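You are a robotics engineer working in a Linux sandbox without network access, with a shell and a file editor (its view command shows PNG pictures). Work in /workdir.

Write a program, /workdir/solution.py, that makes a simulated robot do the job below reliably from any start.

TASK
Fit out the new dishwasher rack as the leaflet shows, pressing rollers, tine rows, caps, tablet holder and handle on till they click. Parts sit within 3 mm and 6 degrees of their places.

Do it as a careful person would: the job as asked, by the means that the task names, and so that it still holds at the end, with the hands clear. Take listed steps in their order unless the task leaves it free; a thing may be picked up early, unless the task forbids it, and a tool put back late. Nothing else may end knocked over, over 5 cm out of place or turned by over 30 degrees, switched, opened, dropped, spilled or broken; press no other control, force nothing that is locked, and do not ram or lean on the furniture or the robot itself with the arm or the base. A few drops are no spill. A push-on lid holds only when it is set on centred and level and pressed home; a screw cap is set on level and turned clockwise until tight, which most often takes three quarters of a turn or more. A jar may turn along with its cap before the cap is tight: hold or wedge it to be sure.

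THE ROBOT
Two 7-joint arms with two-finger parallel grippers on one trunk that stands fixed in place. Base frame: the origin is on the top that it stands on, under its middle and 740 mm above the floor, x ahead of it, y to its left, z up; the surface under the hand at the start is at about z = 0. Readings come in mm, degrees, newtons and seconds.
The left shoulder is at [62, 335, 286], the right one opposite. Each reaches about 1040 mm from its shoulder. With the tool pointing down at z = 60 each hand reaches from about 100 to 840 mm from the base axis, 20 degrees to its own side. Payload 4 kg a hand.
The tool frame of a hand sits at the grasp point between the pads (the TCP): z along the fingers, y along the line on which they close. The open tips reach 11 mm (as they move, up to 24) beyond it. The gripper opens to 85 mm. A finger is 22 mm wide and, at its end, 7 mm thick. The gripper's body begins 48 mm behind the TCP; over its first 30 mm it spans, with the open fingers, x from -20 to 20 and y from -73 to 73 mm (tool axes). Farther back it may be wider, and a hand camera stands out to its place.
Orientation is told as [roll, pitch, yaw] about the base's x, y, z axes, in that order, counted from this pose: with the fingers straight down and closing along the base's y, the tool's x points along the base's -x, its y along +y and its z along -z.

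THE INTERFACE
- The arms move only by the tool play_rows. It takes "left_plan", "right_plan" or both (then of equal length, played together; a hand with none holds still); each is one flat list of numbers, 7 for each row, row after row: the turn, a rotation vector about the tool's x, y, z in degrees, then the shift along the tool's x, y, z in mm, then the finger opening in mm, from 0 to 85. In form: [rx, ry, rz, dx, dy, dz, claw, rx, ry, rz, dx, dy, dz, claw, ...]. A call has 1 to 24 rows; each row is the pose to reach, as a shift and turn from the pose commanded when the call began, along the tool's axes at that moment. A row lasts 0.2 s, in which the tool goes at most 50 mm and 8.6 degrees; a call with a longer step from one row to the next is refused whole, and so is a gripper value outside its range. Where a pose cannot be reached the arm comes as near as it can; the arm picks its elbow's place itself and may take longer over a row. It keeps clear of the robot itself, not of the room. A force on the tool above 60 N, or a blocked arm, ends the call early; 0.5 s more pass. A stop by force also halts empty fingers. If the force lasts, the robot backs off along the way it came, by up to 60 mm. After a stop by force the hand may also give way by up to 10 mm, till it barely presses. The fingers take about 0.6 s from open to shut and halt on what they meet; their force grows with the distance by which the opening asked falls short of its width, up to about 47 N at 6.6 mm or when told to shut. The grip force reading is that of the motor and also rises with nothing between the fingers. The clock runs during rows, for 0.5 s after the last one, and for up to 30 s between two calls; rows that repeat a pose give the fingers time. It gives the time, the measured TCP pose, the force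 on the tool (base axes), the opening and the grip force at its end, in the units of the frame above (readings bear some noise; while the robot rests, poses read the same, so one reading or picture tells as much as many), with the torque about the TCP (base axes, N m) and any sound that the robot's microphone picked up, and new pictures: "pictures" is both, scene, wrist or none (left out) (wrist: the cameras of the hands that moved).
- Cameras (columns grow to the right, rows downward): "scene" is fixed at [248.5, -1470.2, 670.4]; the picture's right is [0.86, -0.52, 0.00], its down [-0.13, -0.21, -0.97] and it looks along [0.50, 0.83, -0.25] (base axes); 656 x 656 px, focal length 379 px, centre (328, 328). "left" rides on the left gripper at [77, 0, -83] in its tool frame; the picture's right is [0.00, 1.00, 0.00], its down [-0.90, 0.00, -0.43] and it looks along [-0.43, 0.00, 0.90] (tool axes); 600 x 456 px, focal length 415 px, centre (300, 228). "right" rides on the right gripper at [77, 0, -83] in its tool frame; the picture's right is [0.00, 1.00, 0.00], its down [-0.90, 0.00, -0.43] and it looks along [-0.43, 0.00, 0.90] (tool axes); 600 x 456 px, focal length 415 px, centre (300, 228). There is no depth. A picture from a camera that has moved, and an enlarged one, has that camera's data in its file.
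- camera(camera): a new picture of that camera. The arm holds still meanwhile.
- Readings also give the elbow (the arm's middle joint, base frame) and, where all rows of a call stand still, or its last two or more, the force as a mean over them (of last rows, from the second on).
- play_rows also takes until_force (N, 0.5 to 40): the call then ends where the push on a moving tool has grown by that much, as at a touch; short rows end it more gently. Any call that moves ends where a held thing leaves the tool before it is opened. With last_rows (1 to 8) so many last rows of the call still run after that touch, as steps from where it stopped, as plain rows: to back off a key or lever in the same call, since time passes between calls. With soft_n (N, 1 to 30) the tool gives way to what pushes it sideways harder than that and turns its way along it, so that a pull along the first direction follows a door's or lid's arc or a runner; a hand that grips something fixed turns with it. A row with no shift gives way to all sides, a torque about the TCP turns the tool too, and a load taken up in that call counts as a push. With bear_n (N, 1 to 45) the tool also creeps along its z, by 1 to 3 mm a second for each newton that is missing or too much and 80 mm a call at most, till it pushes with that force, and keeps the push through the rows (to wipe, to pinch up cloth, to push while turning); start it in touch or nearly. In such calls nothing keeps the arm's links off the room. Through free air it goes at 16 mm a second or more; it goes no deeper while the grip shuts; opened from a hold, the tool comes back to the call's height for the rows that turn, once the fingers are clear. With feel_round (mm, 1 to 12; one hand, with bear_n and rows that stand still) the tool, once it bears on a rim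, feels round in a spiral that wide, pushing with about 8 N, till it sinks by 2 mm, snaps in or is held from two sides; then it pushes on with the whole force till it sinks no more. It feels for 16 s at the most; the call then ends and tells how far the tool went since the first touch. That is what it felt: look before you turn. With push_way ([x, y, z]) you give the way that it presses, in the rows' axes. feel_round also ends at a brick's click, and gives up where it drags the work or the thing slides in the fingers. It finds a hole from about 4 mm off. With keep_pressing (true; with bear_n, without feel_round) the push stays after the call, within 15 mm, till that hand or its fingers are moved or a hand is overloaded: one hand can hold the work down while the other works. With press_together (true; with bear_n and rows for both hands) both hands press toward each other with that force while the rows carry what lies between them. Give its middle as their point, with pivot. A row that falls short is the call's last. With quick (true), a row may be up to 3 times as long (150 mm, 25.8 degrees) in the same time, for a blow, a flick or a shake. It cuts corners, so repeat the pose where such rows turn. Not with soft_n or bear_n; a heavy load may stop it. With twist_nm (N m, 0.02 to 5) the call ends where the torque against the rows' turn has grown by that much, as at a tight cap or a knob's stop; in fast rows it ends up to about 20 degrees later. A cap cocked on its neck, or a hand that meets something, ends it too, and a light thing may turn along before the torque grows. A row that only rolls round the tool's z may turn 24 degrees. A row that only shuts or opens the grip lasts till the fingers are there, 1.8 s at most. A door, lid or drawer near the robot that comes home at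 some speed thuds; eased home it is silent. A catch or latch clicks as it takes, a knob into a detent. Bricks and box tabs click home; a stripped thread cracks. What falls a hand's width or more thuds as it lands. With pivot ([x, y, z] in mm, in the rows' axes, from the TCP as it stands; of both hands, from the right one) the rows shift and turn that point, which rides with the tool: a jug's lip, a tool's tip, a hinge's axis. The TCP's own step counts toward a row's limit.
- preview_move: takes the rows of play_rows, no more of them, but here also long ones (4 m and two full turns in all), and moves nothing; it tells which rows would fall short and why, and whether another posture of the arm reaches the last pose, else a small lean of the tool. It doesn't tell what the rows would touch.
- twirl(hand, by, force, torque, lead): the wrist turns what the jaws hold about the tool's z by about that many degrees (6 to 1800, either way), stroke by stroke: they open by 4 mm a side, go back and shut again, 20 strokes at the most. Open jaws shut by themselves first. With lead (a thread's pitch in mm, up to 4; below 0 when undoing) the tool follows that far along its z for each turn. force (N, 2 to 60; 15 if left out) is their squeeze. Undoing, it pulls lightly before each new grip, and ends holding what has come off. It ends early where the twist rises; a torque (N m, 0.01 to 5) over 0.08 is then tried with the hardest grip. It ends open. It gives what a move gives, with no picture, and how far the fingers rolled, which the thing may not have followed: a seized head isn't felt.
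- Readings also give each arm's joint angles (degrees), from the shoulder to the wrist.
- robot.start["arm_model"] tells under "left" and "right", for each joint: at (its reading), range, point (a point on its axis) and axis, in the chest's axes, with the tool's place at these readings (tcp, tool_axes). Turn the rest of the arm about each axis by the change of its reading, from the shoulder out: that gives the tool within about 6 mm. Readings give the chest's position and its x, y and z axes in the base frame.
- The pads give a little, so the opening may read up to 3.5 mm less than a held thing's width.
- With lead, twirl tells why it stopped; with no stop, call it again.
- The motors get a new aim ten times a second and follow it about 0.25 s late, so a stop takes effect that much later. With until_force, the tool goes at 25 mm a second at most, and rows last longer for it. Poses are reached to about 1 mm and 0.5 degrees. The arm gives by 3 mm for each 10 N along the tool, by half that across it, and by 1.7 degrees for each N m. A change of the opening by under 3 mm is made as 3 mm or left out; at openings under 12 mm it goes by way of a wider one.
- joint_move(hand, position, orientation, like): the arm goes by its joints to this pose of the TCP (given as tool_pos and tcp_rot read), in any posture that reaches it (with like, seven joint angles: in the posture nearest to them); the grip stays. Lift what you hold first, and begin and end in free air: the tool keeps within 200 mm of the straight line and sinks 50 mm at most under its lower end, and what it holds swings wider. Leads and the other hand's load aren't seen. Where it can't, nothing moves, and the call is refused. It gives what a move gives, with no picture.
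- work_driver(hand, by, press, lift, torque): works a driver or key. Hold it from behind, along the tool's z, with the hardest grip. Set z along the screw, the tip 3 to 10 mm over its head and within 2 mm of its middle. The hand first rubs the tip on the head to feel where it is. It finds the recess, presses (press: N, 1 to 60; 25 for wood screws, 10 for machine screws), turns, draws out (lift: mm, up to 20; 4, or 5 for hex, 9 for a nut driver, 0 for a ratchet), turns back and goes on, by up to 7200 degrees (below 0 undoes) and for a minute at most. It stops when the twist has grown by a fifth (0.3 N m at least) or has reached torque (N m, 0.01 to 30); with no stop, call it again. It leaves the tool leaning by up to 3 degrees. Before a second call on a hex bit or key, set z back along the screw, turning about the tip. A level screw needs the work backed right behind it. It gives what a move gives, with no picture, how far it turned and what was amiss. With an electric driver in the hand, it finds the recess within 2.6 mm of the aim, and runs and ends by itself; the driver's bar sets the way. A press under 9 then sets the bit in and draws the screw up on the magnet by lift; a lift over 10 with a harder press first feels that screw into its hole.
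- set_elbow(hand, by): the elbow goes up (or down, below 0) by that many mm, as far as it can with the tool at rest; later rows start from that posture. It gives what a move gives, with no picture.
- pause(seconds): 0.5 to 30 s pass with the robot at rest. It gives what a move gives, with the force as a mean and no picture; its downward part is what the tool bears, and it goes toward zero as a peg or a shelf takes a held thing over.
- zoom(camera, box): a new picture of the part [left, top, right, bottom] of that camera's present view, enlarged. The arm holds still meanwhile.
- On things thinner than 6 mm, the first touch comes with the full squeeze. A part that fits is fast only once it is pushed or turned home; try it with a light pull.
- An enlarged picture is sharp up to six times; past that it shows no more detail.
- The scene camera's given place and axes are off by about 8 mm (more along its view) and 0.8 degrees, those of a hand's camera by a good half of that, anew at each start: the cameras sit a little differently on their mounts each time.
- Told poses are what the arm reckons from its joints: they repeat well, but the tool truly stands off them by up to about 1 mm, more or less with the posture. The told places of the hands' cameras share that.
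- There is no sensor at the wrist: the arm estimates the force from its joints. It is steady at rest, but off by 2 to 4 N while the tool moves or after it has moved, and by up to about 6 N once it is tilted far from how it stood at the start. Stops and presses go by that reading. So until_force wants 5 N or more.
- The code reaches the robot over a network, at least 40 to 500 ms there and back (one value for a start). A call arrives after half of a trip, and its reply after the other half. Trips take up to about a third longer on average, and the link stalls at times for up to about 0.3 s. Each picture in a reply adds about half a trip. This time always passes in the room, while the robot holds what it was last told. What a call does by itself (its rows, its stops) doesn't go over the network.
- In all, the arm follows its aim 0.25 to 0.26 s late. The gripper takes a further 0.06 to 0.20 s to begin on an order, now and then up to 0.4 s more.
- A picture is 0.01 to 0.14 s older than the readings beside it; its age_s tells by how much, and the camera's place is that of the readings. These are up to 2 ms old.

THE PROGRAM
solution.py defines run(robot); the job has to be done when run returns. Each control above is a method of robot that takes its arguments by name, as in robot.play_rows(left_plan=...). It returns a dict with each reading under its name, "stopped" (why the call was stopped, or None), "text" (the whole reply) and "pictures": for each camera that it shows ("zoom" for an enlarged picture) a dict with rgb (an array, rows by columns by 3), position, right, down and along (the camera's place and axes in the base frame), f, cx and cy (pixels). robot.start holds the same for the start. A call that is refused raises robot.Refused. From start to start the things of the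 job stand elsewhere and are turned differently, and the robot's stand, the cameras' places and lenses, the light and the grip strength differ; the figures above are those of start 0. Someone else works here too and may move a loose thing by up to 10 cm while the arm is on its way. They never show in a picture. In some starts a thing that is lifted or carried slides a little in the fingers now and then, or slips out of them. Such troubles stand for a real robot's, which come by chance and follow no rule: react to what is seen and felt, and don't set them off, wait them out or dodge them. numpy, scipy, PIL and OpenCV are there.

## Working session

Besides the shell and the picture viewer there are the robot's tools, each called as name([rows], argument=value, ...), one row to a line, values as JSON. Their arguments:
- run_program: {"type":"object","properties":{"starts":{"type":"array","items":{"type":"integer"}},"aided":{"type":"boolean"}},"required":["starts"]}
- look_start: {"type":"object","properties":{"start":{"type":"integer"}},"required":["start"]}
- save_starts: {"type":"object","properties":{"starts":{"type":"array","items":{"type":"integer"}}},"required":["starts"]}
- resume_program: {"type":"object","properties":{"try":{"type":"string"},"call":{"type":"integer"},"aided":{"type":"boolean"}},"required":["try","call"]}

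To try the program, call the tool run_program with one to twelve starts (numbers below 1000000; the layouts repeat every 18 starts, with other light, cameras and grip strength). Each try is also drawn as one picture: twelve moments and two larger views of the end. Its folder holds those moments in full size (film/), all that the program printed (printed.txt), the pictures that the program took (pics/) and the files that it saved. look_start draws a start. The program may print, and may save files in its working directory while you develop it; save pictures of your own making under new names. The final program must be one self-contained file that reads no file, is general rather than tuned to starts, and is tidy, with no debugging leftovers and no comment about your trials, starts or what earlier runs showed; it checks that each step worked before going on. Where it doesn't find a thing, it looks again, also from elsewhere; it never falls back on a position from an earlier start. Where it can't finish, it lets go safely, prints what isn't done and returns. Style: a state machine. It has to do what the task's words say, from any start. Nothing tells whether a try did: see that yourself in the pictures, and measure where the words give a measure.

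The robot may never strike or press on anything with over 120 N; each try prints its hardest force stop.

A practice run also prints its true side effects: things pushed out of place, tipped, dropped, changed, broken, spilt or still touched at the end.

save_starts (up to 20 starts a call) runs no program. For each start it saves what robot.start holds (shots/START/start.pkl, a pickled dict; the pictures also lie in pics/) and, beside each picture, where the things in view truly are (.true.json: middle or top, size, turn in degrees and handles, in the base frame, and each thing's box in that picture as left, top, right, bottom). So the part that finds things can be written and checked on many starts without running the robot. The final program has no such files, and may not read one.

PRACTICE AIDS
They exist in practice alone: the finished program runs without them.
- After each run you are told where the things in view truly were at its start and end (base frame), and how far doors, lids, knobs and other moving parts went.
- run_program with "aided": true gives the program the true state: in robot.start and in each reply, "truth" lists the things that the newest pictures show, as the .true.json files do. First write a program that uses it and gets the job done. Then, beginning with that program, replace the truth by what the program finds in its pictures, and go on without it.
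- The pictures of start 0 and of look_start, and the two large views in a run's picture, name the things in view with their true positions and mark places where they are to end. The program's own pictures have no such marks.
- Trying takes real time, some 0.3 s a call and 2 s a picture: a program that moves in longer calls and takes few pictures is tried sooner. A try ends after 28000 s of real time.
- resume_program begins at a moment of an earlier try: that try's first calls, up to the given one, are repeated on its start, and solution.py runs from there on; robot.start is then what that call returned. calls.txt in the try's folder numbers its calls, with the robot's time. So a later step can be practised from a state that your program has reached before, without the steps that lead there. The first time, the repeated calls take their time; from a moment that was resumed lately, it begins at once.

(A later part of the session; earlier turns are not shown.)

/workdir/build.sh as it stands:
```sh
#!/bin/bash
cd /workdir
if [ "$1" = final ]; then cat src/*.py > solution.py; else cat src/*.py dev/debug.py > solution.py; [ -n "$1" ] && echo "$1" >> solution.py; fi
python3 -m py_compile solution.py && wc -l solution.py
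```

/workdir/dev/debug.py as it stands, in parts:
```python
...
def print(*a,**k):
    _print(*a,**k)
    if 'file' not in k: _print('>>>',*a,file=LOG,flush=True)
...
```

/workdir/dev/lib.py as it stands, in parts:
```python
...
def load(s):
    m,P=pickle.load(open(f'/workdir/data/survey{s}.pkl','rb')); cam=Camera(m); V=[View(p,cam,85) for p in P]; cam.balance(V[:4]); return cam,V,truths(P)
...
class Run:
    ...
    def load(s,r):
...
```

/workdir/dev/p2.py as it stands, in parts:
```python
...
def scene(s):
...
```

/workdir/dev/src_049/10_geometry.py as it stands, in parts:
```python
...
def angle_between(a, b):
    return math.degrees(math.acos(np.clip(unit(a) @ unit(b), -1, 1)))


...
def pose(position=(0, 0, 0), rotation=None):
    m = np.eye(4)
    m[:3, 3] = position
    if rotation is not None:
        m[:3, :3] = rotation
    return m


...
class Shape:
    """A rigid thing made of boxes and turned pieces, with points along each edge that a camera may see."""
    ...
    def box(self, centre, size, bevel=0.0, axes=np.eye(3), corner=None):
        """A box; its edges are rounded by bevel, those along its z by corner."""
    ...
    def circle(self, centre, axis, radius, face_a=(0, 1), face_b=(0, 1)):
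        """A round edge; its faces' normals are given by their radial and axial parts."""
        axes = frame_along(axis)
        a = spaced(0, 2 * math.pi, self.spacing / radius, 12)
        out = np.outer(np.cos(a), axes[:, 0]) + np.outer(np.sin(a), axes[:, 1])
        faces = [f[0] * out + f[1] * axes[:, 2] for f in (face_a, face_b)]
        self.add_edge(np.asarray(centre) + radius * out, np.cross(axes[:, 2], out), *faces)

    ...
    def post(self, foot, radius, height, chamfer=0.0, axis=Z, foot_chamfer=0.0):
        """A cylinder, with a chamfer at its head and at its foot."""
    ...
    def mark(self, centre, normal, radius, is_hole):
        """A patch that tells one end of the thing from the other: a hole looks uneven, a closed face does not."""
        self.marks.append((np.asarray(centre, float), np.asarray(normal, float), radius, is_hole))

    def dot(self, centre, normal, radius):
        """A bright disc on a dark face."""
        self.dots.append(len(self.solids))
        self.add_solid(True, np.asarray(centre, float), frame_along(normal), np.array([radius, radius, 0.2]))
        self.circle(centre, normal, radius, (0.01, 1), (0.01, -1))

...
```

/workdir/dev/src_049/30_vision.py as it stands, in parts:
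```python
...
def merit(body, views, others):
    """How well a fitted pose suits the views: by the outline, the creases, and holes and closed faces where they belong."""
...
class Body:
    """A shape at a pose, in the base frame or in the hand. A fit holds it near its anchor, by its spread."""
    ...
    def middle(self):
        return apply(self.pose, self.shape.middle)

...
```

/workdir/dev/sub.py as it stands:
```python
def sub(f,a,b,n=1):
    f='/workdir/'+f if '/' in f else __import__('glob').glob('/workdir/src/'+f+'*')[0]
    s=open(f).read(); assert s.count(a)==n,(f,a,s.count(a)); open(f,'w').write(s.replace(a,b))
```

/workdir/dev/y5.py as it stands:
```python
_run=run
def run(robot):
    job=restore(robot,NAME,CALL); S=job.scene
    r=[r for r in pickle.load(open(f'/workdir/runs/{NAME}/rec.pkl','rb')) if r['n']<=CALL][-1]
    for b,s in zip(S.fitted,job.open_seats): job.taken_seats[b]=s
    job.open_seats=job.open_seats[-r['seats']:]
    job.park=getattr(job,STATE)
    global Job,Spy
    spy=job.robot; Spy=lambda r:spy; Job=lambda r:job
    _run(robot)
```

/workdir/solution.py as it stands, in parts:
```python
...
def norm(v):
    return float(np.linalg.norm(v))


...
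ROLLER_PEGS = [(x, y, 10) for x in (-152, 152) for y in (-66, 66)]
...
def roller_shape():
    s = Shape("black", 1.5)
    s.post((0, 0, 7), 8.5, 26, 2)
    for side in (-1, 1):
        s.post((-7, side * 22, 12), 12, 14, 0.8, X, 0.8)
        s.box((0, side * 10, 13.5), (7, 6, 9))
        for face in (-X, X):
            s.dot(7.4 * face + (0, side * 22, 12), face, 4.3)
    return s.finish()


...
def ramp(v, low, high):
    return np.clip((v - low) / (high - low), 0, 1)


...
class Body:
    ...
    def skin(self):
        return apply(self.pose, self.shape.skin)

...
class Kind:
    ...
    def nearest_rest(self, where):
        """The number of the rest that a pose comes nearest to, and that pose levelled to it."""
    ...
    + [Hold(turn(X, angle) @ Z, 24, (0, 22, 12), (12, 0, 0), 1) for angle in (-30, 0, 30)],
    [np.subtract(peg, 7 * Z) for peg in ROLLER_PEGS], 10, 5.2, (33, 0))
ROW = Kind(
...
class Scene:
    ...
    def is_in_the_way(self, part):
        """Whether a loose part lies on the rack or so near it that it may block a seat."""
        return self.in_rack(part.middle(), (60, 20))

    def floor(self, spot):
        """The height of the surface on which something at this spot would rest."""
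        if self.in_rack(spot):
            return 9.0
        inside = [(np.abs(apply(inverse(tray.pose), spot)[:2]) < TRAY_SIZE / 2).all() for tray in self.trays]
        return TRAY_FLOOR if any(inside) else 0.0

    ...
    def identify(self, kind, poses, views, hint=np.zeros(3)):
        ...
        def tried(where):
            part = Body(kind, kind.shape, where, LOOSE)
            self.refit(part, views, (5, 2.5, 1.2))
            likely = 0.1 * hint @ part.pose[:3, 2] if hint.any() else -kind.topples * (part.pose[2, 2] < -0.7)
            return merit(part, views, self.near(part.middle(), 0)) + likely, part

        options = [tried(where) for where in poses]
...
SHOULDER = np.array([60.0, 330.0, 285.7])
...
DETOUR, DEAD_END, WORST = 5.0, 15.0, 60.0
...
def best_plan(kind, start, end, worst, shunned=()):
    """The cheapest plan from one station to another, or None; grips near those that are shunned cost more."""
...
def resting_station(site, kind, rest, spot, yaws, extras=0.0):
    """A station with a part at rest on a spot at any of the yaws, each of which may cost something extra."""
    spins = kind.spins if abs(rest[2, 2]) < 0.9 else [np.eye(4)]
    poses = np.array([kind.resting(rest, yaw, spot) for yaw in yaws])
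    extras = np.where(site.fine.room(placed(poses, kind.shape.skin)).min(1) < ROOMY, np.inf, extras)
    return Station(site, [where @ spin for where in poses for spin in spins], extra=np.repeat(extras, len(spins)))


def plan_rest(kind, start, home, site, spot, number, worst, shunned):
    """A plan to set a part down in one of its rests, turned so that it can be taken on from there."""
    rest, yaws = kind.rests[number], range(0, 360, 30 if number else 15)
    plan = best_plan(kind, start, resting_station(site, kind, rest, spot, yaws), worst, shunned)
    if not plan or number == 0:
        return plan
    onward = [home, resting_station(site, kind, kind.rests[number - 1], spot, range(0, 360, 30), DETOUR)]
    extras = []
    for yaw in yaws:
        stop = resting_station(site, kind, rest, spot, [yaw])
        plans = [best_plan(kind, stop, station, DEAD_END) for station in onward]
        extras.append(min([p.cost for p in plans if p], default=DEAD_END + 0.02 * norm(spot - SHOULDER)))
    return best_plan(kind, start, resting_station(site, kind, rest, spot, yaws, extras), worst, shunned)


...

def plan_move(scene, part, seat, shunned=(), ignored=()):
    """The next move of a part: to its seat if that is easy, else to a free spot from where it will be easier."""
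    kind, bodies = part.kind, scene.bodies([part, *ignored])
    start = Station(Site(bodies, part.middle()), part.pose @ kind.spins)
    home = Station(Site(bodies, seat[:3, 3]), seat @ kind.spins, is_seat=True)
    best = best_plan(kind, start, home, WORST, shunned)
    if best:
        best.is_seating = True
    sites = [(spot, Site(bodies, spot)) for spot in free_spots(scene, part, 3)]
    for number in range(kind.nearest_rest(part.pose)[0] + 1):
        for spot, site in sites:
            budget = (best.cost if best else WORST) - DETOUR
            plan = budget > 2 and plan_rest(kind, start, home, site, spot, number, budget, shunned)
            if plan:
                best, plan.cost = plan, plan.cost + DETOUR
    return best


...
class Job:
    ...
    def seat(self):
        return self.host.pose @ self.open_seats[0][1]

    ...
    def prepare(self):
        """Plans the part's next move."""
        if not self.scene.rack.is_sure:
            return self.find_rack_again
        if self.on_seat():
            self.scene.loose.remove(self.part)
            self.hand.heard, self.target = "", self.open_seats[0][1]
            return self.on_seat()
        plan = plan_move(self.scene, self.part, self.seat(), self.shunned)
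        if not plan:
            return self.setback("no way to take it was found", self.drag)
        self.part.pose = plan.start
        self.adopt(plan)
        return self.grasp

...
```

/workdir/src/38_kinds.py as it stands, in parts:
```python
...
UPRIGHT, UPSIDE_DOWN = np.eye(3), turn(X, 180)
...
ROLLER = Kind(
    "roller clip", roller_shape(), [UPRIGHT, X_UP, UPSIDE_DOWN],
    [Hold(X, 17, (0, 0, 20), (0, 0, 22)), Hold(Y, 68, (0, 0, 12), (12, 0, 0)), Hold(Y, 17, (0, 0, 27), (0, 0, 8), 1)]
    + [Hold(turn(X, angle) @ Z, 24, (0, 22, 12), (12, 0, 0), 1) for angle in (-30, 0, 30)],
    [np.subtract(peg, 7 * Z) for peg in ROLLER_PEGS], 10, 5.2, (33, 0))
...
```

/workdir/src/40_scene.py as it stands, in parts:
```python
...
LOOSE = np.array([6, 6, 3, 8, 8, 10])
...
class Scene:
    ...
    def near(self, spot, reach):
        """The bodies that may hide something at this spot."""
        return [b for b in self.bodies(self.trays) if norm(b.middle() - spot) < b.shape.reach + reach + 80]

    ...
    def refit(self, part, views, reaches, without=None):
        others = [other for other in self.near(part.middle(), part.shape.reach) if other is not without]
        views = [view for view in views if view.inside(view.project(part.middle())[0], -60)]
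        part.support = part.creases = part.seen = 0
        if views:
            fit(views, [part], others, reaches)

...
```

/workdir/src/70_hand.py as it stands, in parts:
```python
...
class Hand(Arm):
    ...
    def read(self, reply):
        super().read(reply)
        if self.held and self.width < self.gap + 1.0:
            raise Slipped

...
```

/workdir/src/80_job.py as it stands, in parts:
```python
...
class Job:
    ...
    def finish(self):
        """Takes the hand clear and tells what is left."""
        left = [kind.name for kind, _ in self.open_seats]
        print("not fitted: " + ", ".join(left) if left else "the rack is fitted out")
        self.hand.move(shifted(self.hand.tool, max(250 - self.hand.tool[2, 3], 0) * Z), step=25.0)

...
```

```bash
cd /workdir && cat > dev/c4.py <<'EOF'
exec(open('/workdir/dev/lib.py').read())
def mk(ch,hole,mark=0):
    s = Shape("black", 1.5)
    s.post((0, 0, 7), 8.5, 26, 2,foot_chamfer=ch)
    if hole: s.circle((0,0,7),-Z,hole)
    if mark: s.mark((0,0,7),-Z,mark,True); s.mark((0,0,33),Z,mark,False)
    for side in (-1, 1):
        s.post((-7, side * 22, 12), 12, 14, 0.8, X, 0.8)
        s.box((0, side * 10, 13.5), (7, 6, 9))
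        for face in (-X, X):
            s.dot(7.4 * face + (0, side * 22, 12), face, 4.3)
    return s.finish()
SH=[mk(0,0),mk(0,4.3),mk(0,5),mk(1.5,4.3),mk(2,0),mk(0,0,4.2)]
for d in sorted(_g.glob('/workdir/runs/049_start*'))[:-1]+['/workdir/runs/050_start132']:
    run=Run(d.split('/')[-1]); k=0
    for r in run.R:
        if r['state']!='inspect' or not r['part'] or r['part'][0]!='roller clip' or len(r['views'])!=2: continue
        V,S,part,_=run.load(r)
        if part not in S.loose: continue
        k+=1
        if '050' in d and k>5: break
        S.loose.remove(part); out=[]
        for sh in SH:
          res=[]
          for p in (part.pose, part.pose@pose(24*Z,UPSIDE_DOWN)):
            b=Body(ROLLER,sh,p,LOOSE); S.refit(b,V,(5,2.5,1.2)); res.append(merit(b,V,S.near(b.middle(),0)))
          out.append(res[0]-res[1])
        print(d[-12:],r['n'],'%.0f'%angle_between(part.pose[:3,2],Z),*['%.2f'%o for o in out])
EOF
python3 dev/c4.py > /tmp/c4.txt; grep 050 /tmp/c4.txt; grep -v 050_ /tmp/c4.txt | python3 -c "
import sys,numpy as np
A=np.array([l.split()[2:] for l in sys.stdin],float)
for nm,m in(('up',A[:,0]<45),('lying',A[:,0]>=45)): print(nm,m.sum(),A[m,1:].min(0),A[m,1:].mean(0).round(2))"
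```

```text
050_start132 19 32 0.02 0.01 0.00 -0.01 -0.00 -0.08
050_start132 54 0 0.02 0.01 0.01 -0.01 0.00 -0.12
050_start132 113 180 -0.05 -0.02 -0.03 -0.01 -0.03 0.32
050_start132 145 180 0.03 0.03 0.04 0.02 0.02 0.25
050_start132 174 180 0.02 0.02 0.04 0.01 0.01 0.27
up 44 [0.11 0.11 0.11 0.1  0.09 0.07] [0.15 0.15 0.16 0.14 0.14 0.18]
lying 25 [0.15 0.14 0.15 0.1  0.09 0.09] [0.19 0.2  0.19 0.14 0.14 0.31]
```

```bash
cd /workdir && python3 - <<'EOF'
exec(open('dev/sub.py').read())
sub('20','''    s.post((0, 0, 7), 8.5, 26, 2)
''','''    s.post((0, 0, 7), 8.5, 26, 2)
    s.mark((0, 0, 7), -Z, 4.2, True)
    s.mark((0, 0, 33), Z, 4.2, False)
''')
sub('38','for peg in ROLLER_PEGS], 10, 5.2, (33, 0))','for peg in ROLLER_PEGS], 10, 5.2, (33, 0), topples=0.05)')
sub('40','''            return merit(part, views, self.near(part.middle(), 0)) + likely, part
''','''            afloat = 0 if self.is_in_the_way(part) else abs(part.skin()[:, 2].min() - self.floor(part.middle()))
            return merit(part, views, self.near(part.middle(), 0)) + likely - 0.12 * ramp(afloat, 4.5, 8.5), part
''')
sub('60','''    onward = [home, resting_station(site, kind, kind.rests[number - 1], spot, range(0, 360, 30), DETOUR)]
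    extras = []
    for yaw in yaws:
        stop = resting_station(site, kind, rest, spot, [yaw])
        plans = [best_plan(kind, stop, station, DEAD_END) for station in onward]
        extras.append(min([p.cost for p in plans if p], default=DEAD_END + 0.02 * norm(spot - SHOULDER)))
''','''    nearer = resting_station(site, kind, kind.rests[number - 1], spot, range(0, 360, 30), DETOUR)
    extras = []
    for yaw in yaws:
        stop = resting_station(site, kind, rest, spot, [yaw])
        plans = [(best_plan(kind, stop, home, DEAD_END), 0), (best_plan(kind, stop, nearer, DEAD_END), (number - 1) * DEAD_END)]
        extras.append(min([p.cost + later for p, later in plans if p], default=DEAD_END + 0.02 * norm(spot - SHOULDER)))
''')
sub('60','''def plan_move(scene, part, seat, shunned=(), ignored=()):
    """The next move of a part: to its seat if that is easy, else to a free spot from where it will be easier."""
    kind, bodies = part.kind, scene.bodies([part, *ignored])
''','''def plan_move(scene, part, seat, shunned, rests):
    """The next move of a part: to its seat if that is easy, else to a free spot from where it will be easier.

    The more rests it has had on its way, the less is hoped for from one that does not turn it more upright.
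    """
    kind, bodies, lying = part.kind, scene.bodies([part]), part.kind.nearest_rest(part.pose)[0]
''')
sub('60','''    for number in range(kind.nearest_rest(part.pose)[0] + 1):
        for spot, site in sites:
            budget = (best.cost if best else WORST) - DETOUR
            plan = budget > 2 and plan_rest(kind, start, home, site, spot, number, budget, shunned)
            if plan:
                best, plan.cost = plan, plan.cost + DETOUR
''','''    for number, (spot, site) in itertools.product(range(lying + 1), sites):
        detour = DETOUR * (1 + rests * (number == lying))
        budget = min(best.cost - detour if best else np.inf, WORST - DETOUR)
        plan = budget > 2 and plan_rest(kind, start, home, site, spot, number, budget, shunned)
        if plan:
            best, plan.cost = plan, plan.cost + detour
''')
sub('80','self.seat(), self.shunned)','self.seat(), self.shunned, self.rests)')
sub('dev/y5.py',"S=job.scene\n","S=job.scene; job.hand.held=None\n")
EOF
grep -h "   plan r" runs/04[49]_start1[12]*/log.txt | awk '{print $2}' | cut -d: -f1 | sort | uniq -c
cat src/*.py dev/debug.py dev/resume.py dev/y5.py > solution.py; echo "NAME,CALL,STATE,STOP,MAXN='049_start132',355,'look_round',14,400" >> solution.py
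```

```text
     37 r0
     92 r1
```

resume_program(try="049_start132", call=355, aided=true)

```text
start 132: the program ran to its end; ended at 1194 s after 199 calls; force stops 0; side effects: none; picture: runs/051_start132/film.png
truly, at the start (base frame, mm): wire rack frame middle [483.0, 329.0, 44.0], turned 123.0 degrees; cutlery holder middle [640.0, 540.0, 35.0], turned 46.0 degrees; cutlery divider middle [699.0, 600.0, 45.0], turned 46.0 degrees; tine row middle [365.0, 1.0, 30.0], turned 46.0 degrees; tine row middle [328.0, 37.0, 30.0], turned 46.0 degrees; tine row middle [290.0, 73.0, 30.0], turned 46.0 degrees; tine row middle [252.0, 109.0, 30.0], turned 46.0 degrees; rack handle middle [133.0, 210.0, 9.0], turned 6.0 degrees; roller clip middle [741.0, 423.0, 21.0], turned 46.0 degrees; roller clip middle [780.0, 462.0, 21.0], turned 46.0 degrees; roller clip middle [818.0, 501.0, 21.0], turned 46.0 degrees; roller clip middle [790.0, 587.0, 13.0], turned -60.0 degrees; prong cap middle [381.0, 172.0, 11.0], turned -96.0 degrees; prong cap middle [437.0, 65.0, 11.0], turned -19.0 degrees; prong cap middle [406.0, 108.0, 11.0], turned 28.0 degrees; prong cap middle [270.0, 255.0, 11.0], turned -50.0 degrees
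truly, at the end (base frame, mm): wire rack frame middle [481.0, 332.0, 44.0], turned 123.0 degrees; cutlery holder middle [640.0, 540.0, 35.0], turned 46.0 degrees; cutlery divider middle [699.0, 600.0, 45.0], turned 46.0 degrees; tine row middle [365.0, 1.0, 30.0], turned 46.0 degrees; tine row middle [328.0, 37.0, 30.0], turned 46.0 degrees; tine row middle [290.0, 73.0, 30.0], turned 46.0 degrees; tine row middle [252.0, 109.0, 30.0], turned 46.0 degrees; rack handle middle [133.0, 210.0, 9.0], turned 6.0 degrees; roller clip middle [618.0, 239.0, 19.0], turned 123.0 degrees; roller clip middle [507.0, 167.0, 19.0], turned 123.0 degrees; roller clip middle [451.0, 494.0, 19.0], turned -57.0 degrees; roller clip middle [341.0, 422.0, 19.0], turned 122.0 degrees; leaflet middle [277.0, 566.0, 133.0], turned 47.0 degrees; parts tray middle [303.0, 102.0, 6.0], turned 46.0 degrees; parts tray middle [733.0, 550.0, 6.0], turned 46.0 degrees
truly, parts that move: brown carton front bottom flap turns from 90 (shut) to 0 (open) degrees: -0 at the start, -0 to -0 on the way, -0 at the end
fitted a roller clip
```

```bash
cd /workdir && grep -E "^==|plan|>>>|truth|SLID|REFUS" runs/051_start132/log.txt | grep -v "== \(choose\|prepare\|carry\|grasp\)" | cut -c1-170 | head -60; for s in 127 130 131 133 134; do echo "--- $s"; grep -E "plan|>>> .*:|SLID|MISSED|== drag" runs/049_start$s/log.txt | grep -B2 -A3 ">>>" | cut -c1-150; done
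```

```text
== look_round  #1 t=0 cpu=0
== inspect  #5 t=741 cpu=4
   truth roller clip [-0.5  0.3 -0.3] 147 mine 147 [-9.0, 43.0]
   plan r2:34.1 h1 20d/14>45d/0 g80,76 part-in-tool [-8.   0.  15.6] pick [329.8 462.7  33.1] place [745.3 427.2  29.3]
== set_down  #31 t=822 cpu=22
== inspect  #37 t=832 cpu=22
   truth roller clip [-0.1  0.9 -1.3] 180 mine 180 [4.0, 37.0]
   plan r2:33.2 h1 7d/0>7d/0 g76,76 part-in-tool [0.  0.  0.6] pick [753.9 441.8  24.8] place [753.6 441.6  24.5]
== set_down  #62 t=896 cpu=38
== inspect  #68 t=906 cpu=38
   truth roller clip [-0.1  1.2 -1.3] 180 mine 180 [4.0, 37.0]
   plan r1:36.8 h1 60u/0>29d/0 g76,76 part-in-tool [ 8.   0.  12.6] pick [746.4 429.3  23.5] place [654.3 367.7  23.3]
== set_down  #94 t=984 cpu=58
== inspect  #100 t=993 cpu=58
   truth roller clip [-0.7  0.2 -0.6] 90 mine 90 [0.0, 18.0]
   plan r0:15.1 h1 22d/0>67u/0 g76,82 part-in-tool [-2.5  0.  15.6] pick [660.5 371.   21.8] place [750.1 428.7  23.2]
== set_down  #127 t=1064 cpu=63
== inspect  #133 t=1074 cpu=63
   truth roller clip [-0.1  0.9 -1.2] 0 mine 0 [4.0, 37.0]
   plan S0.8 h1 7u/0>7u/0 g76,76 part-in-tool [ 2.5  0.  11.1] pick [752.9 439.1  25.9] place [337.7 423.8  26. ]
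== align  #159 t=1126 cpu=67
== press_on  #161 t=1129 cpu=67
== judge  #172 t=1143 cpu=67
   SLID roller clip before [-0.3  0.3 -1.1] after [ 0.1 -0.2  0.2] tilt 1 mine 7
== release  #173 t=1143 cpu=68
== verify  #177 t=1150 cpu=68
   truth roller clip [-0.4  0.8 -0.3] 0 mine 2 [4.0, 37.0]
== tamp  #185 t=1170 cpu=69
== count  #199 t=1194 cpu=70
>>> fitted a roller clip
   truth roller clip [-0.5  0.2  0.4] 0 mine 0 [3.0, 36.0]
--- 127
   plan S3.1 h1 22u/0>22u/0 g76,80 part-in-tool [-2.5  0.  12.6] pick [840.  487.   27.9] place [647.1 439.3  28.3]
   SLID roller clip before [0.9 0.6 1.6] after [-0.6  0.6  0.6] tilt 5 mine 4
>>> roller clip: it slid in the fingers
== replan  #184 t=391 cpu=61
   plan r0:18.4 h1 60u/0>30d/0 g76,74 part-in-tool [-8.   0.  17.1] pick [957.2 536.2  24.1] place [562.7 190.7  22.7]
   plan S0.3 h1 14d/0>14d/0 g76,76 part-in-tool [ 0.   0.  11.1] pick [573.4 200.2  22.2] place [553.3 532.1  25.7]
--
   plan r1:16.5 h2 5d/5>0d/0 g44,44 part-in-tool [-0.   0.  18.7] pick [276.5  92.7  30.8] place [313.7  76.8  30.8]
   plan S10.0 h1 52d/0>37u/0 g62,62 part-in-tool [ 2.5  0.  21.5] pick [297.   48.8  27.5] place [423.3 379.6  61.3]
>>> prong cap: it is not where it was seen
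   plan r1:11.7 h0 14d/0>14d/0 g22,22 part-in-tool [ 2.5  0.  21. ] pick [255.9 200.8  31.8] place [308.4  -4.6  31.5]
>>> prong cap: it has moved
>>> prong cap: it is not where it was seen
   plan r1:16.5 h1 22d/0>7u/0 g23,27 part-in-tool [ 2.5  0.  22.4] pick [298.9 261.4  32.3] place [246.9 -93.7  28.8]
   plan S5.9 h0 60u/0>29d/0 g22,22 part-in-tool [-8.  0. 18.] pick [258.8 -93.   22.4] place [346.  370.2  97.6]
   plan r1:11.6 h0 7d/0>7d/0 g22,22 part-in-tool [-0.  0. 21.] pick [221.5 144.   31.2] place [308.5  -4.3  31.4]
--
   MISSED cutlery holder before [-0.5  0.7  9.5] after [0.5 0.9 6.3] tilt 0 mine 1
   SLID cutlery holder before [0.3 0.2 8.8] after [0.4 0.9 0.3] tilt 1 mine 1
>>> cutlery holder: it slid in the fingers
== replan  #1228 t=2300 cpu=269
>>> cutlery holder: it did not go on its seat
== replan  #1244 t=2332 cpu=270
   plan S0.1 h3 7u/0>7u/0 g24,24 part-in-tool [ 0. -0. 18.] pick [721.9 586.8  90.9] place [530.1 461.2 100.3]
   plan r0:14.0 h1 30d/0>59u/0 g85,85 part-in-tool [-2.5  0.  11.4] pick [127.9 185.9  16.9] place [333.6  30.3  21.5]
--- 130
   plan S6.6 h0 29d/0>59u/0 g22,22 part-in-tool [ 8.   0.  19.5] pick [425.7  92.4  32.1] place [451.3 319.6  89. ]
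   plan r1:17.9 h0 15u/15>0d/0 g18,22 part-in-tool [ 8.   0.  22.5] pick [456.6  93.8  32.9] place [301.9 -19.   33.5]
>>> prong cap: it slipped out
   plan S4.4 h0 59u/0>30d/0 g22,22 part-in-tool [-8.  0. 18.] pick [340.1 -48.2  27.2] place [428.3 343.8  97.5]
>>> prong cap: no way to take it was found
== drag  #910 t=2031 cpu=184
   plan r1:13.1 h0 0u/0>0d/0 g18,22 part-in-tool [ 0.   0.  19.5] pick [472.2  70.   30.5] place [405.2  93.4  30.5]
   plan S5.5 h0 59u/0>30d/0 g22,22 part-in-tool [-8.   0.  16.5] pick [412.7 100.3  26.4] place [393.1 373.9  96. ]
--- 131
   MISSED roller clip before [ 1.  -2.  -1.1] after [ 1.2 -2.7 -0. ] tilt 1 mine 3
   MISSED roller clip before [ 1.3 -1.9 -0.7] after [ 1.4 -2.4  0.4] tilt 3 mine 0
>>> roller clip: no way to take it was found
== drag  #164 t=402 cpu=65
   plan r1:33.6 h1 29u/0>29u/0 g74,76 part-in-tool [-2.5  0.  15.6] pick [875.  529.5  27.2] place [398.7 126.4  26.7]
   MISSED roller clip before [1.  0.1 1.3] after [ 0.4 -0.4  2.6] tilt 91 mine 89
--
   plan r1:10.4 h0 0u/0>0d/0 g22,22 part-in-tool [ 0.   0.  19.5] pick [385.8 180.1  30.1] place [741.6 430.1  30.4]
   SLID prong cap before [-0.4  0.8  3.8] after [-0.2  1.2 -0.7] tilt 90 mine 38
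>>> prong cap: it slid in the fingers
== replan  #911 t=2054 cpu=233
>>> prong cap: it did not go on its seat
== replan  #922 t=2089 cpu=236
>>> prong cap: the rack was not where it had been
== replan  #935 t=2126 cpu=241
>>> prong cap: it did not go on its seat
>>> prong cap: it lies otherwise than it seemed
   plan S5.4 h0 45d/0>45u/0 g22,22 part-in-tool [ 5.   0.  22.5] pick [328.8   4.3  29.5] place [572.2 436.6  98.4]
   plan S6.2 h0 30d/0>59u/0 g22,22 part-in-tool [ 8.   0.  19.5] pick [479.4 132.8  27.2] place [588.4 405.3  88.5]
   plan S5.6 h0 37u/0>52d/0 g22,22 part-in-tool [-5.   0.  22.5] pick [343.8 -55.9  31.1] place [610.7 371.6  95.2]
--- 133
   plan S2.6 h1 22u/0>22u/0 g76,76 part-in-tool [-2.5  0.  12.6] pick [839.7 486.4  27.7] place [616.9 453.2  27.6]
   SLID roller clip before [ 1.1  0.3 -0.9] after [ 0.1 -0.7  0.1] tilt 2 mine 3
>>> roller clip: it slid in the fingers
== replan  #187 t=445 cpu=63
   SLID roller clip before [ 0.2 -0.4  0.4] after [ 0.2 -0.5  1. ] tilt 1 mine 1
>>> roller clip: it slid in the fingers
== replan  #191 t=451 cpu=64
   plan r1:24.7 h5 52u/0>52u/0 g28,28 part-in-tool [-8.  -0.  22.2] pick [936.  559.3  28.6] place [641.9 339.5  28.3]
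>>> roller clip: it slipped out
   plan r1:15.1 h4 7u/0>7u/0 g40,40 part-in-tool [ 0.   0.  20.7] pick [774.  493.9  33.5] place [572.9 278.1  29. ]
   plan S7.1 h1 60u/0>30d/0 g76,76 part-in-tool [-5.   0.  15.6] pick [597.8 266.8  20.9] place [537.2 559.3  26. ]
   plan S0.0 h0 0u/0>0u/0 g20,20 part-in-tool [ 0.   0.  21.8] pick [260.5  99.9  50.6] place [467.  321.9  57.2]
--- 134
   plan r1:19.0 h1 37u/0>37u/0 g76,76 part-in-tool [-8.   0.  12.6] pick [802.2 701.6  23.7] place [ 249.6 -128.6   23.3]
   SLID roller clip before [-1.   3.5  0.6] after [0.1 1.1 1. ] tilt 91 mine 91
>>> roller clip: it slid in the fingers
== replan  #241 t=534 cpu=78
   plan r1:15.9 h1 0d/0>0u/0 g76,76 part-in-tool [ 0.   0.  11.1] pick [739.5 426.8  23.8] place [741.6 434.1  22.9]
>>> roller clip: it has moved
>>> roller clip: it is not where it was seen
   plan r1:16.9 h1 14u/0>14u/0 g76,76 part-in-tool [-2.5  0.  12.6] pick [793.2 506.1  25.4] place [ 244.3 -134.4   21.2]
   plan r0:10.1 h1 37d/0>52u/0 g76,76 part-in-tool [ 0.   0.  15.6] pick [ 253.9 -134.3   21.4] place [738.4 417.7  24.8]
   plan S0.3 h1 14d/0>15d/0 g76,76 part-in-tool [ 0.   0.  11.1] pick [740.9 426.   26.6] place [384.7 401.7  25.9]
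```

```bash
cd /workdir && ./build.sh STOP=0
```

```text
2436 solution.py
```

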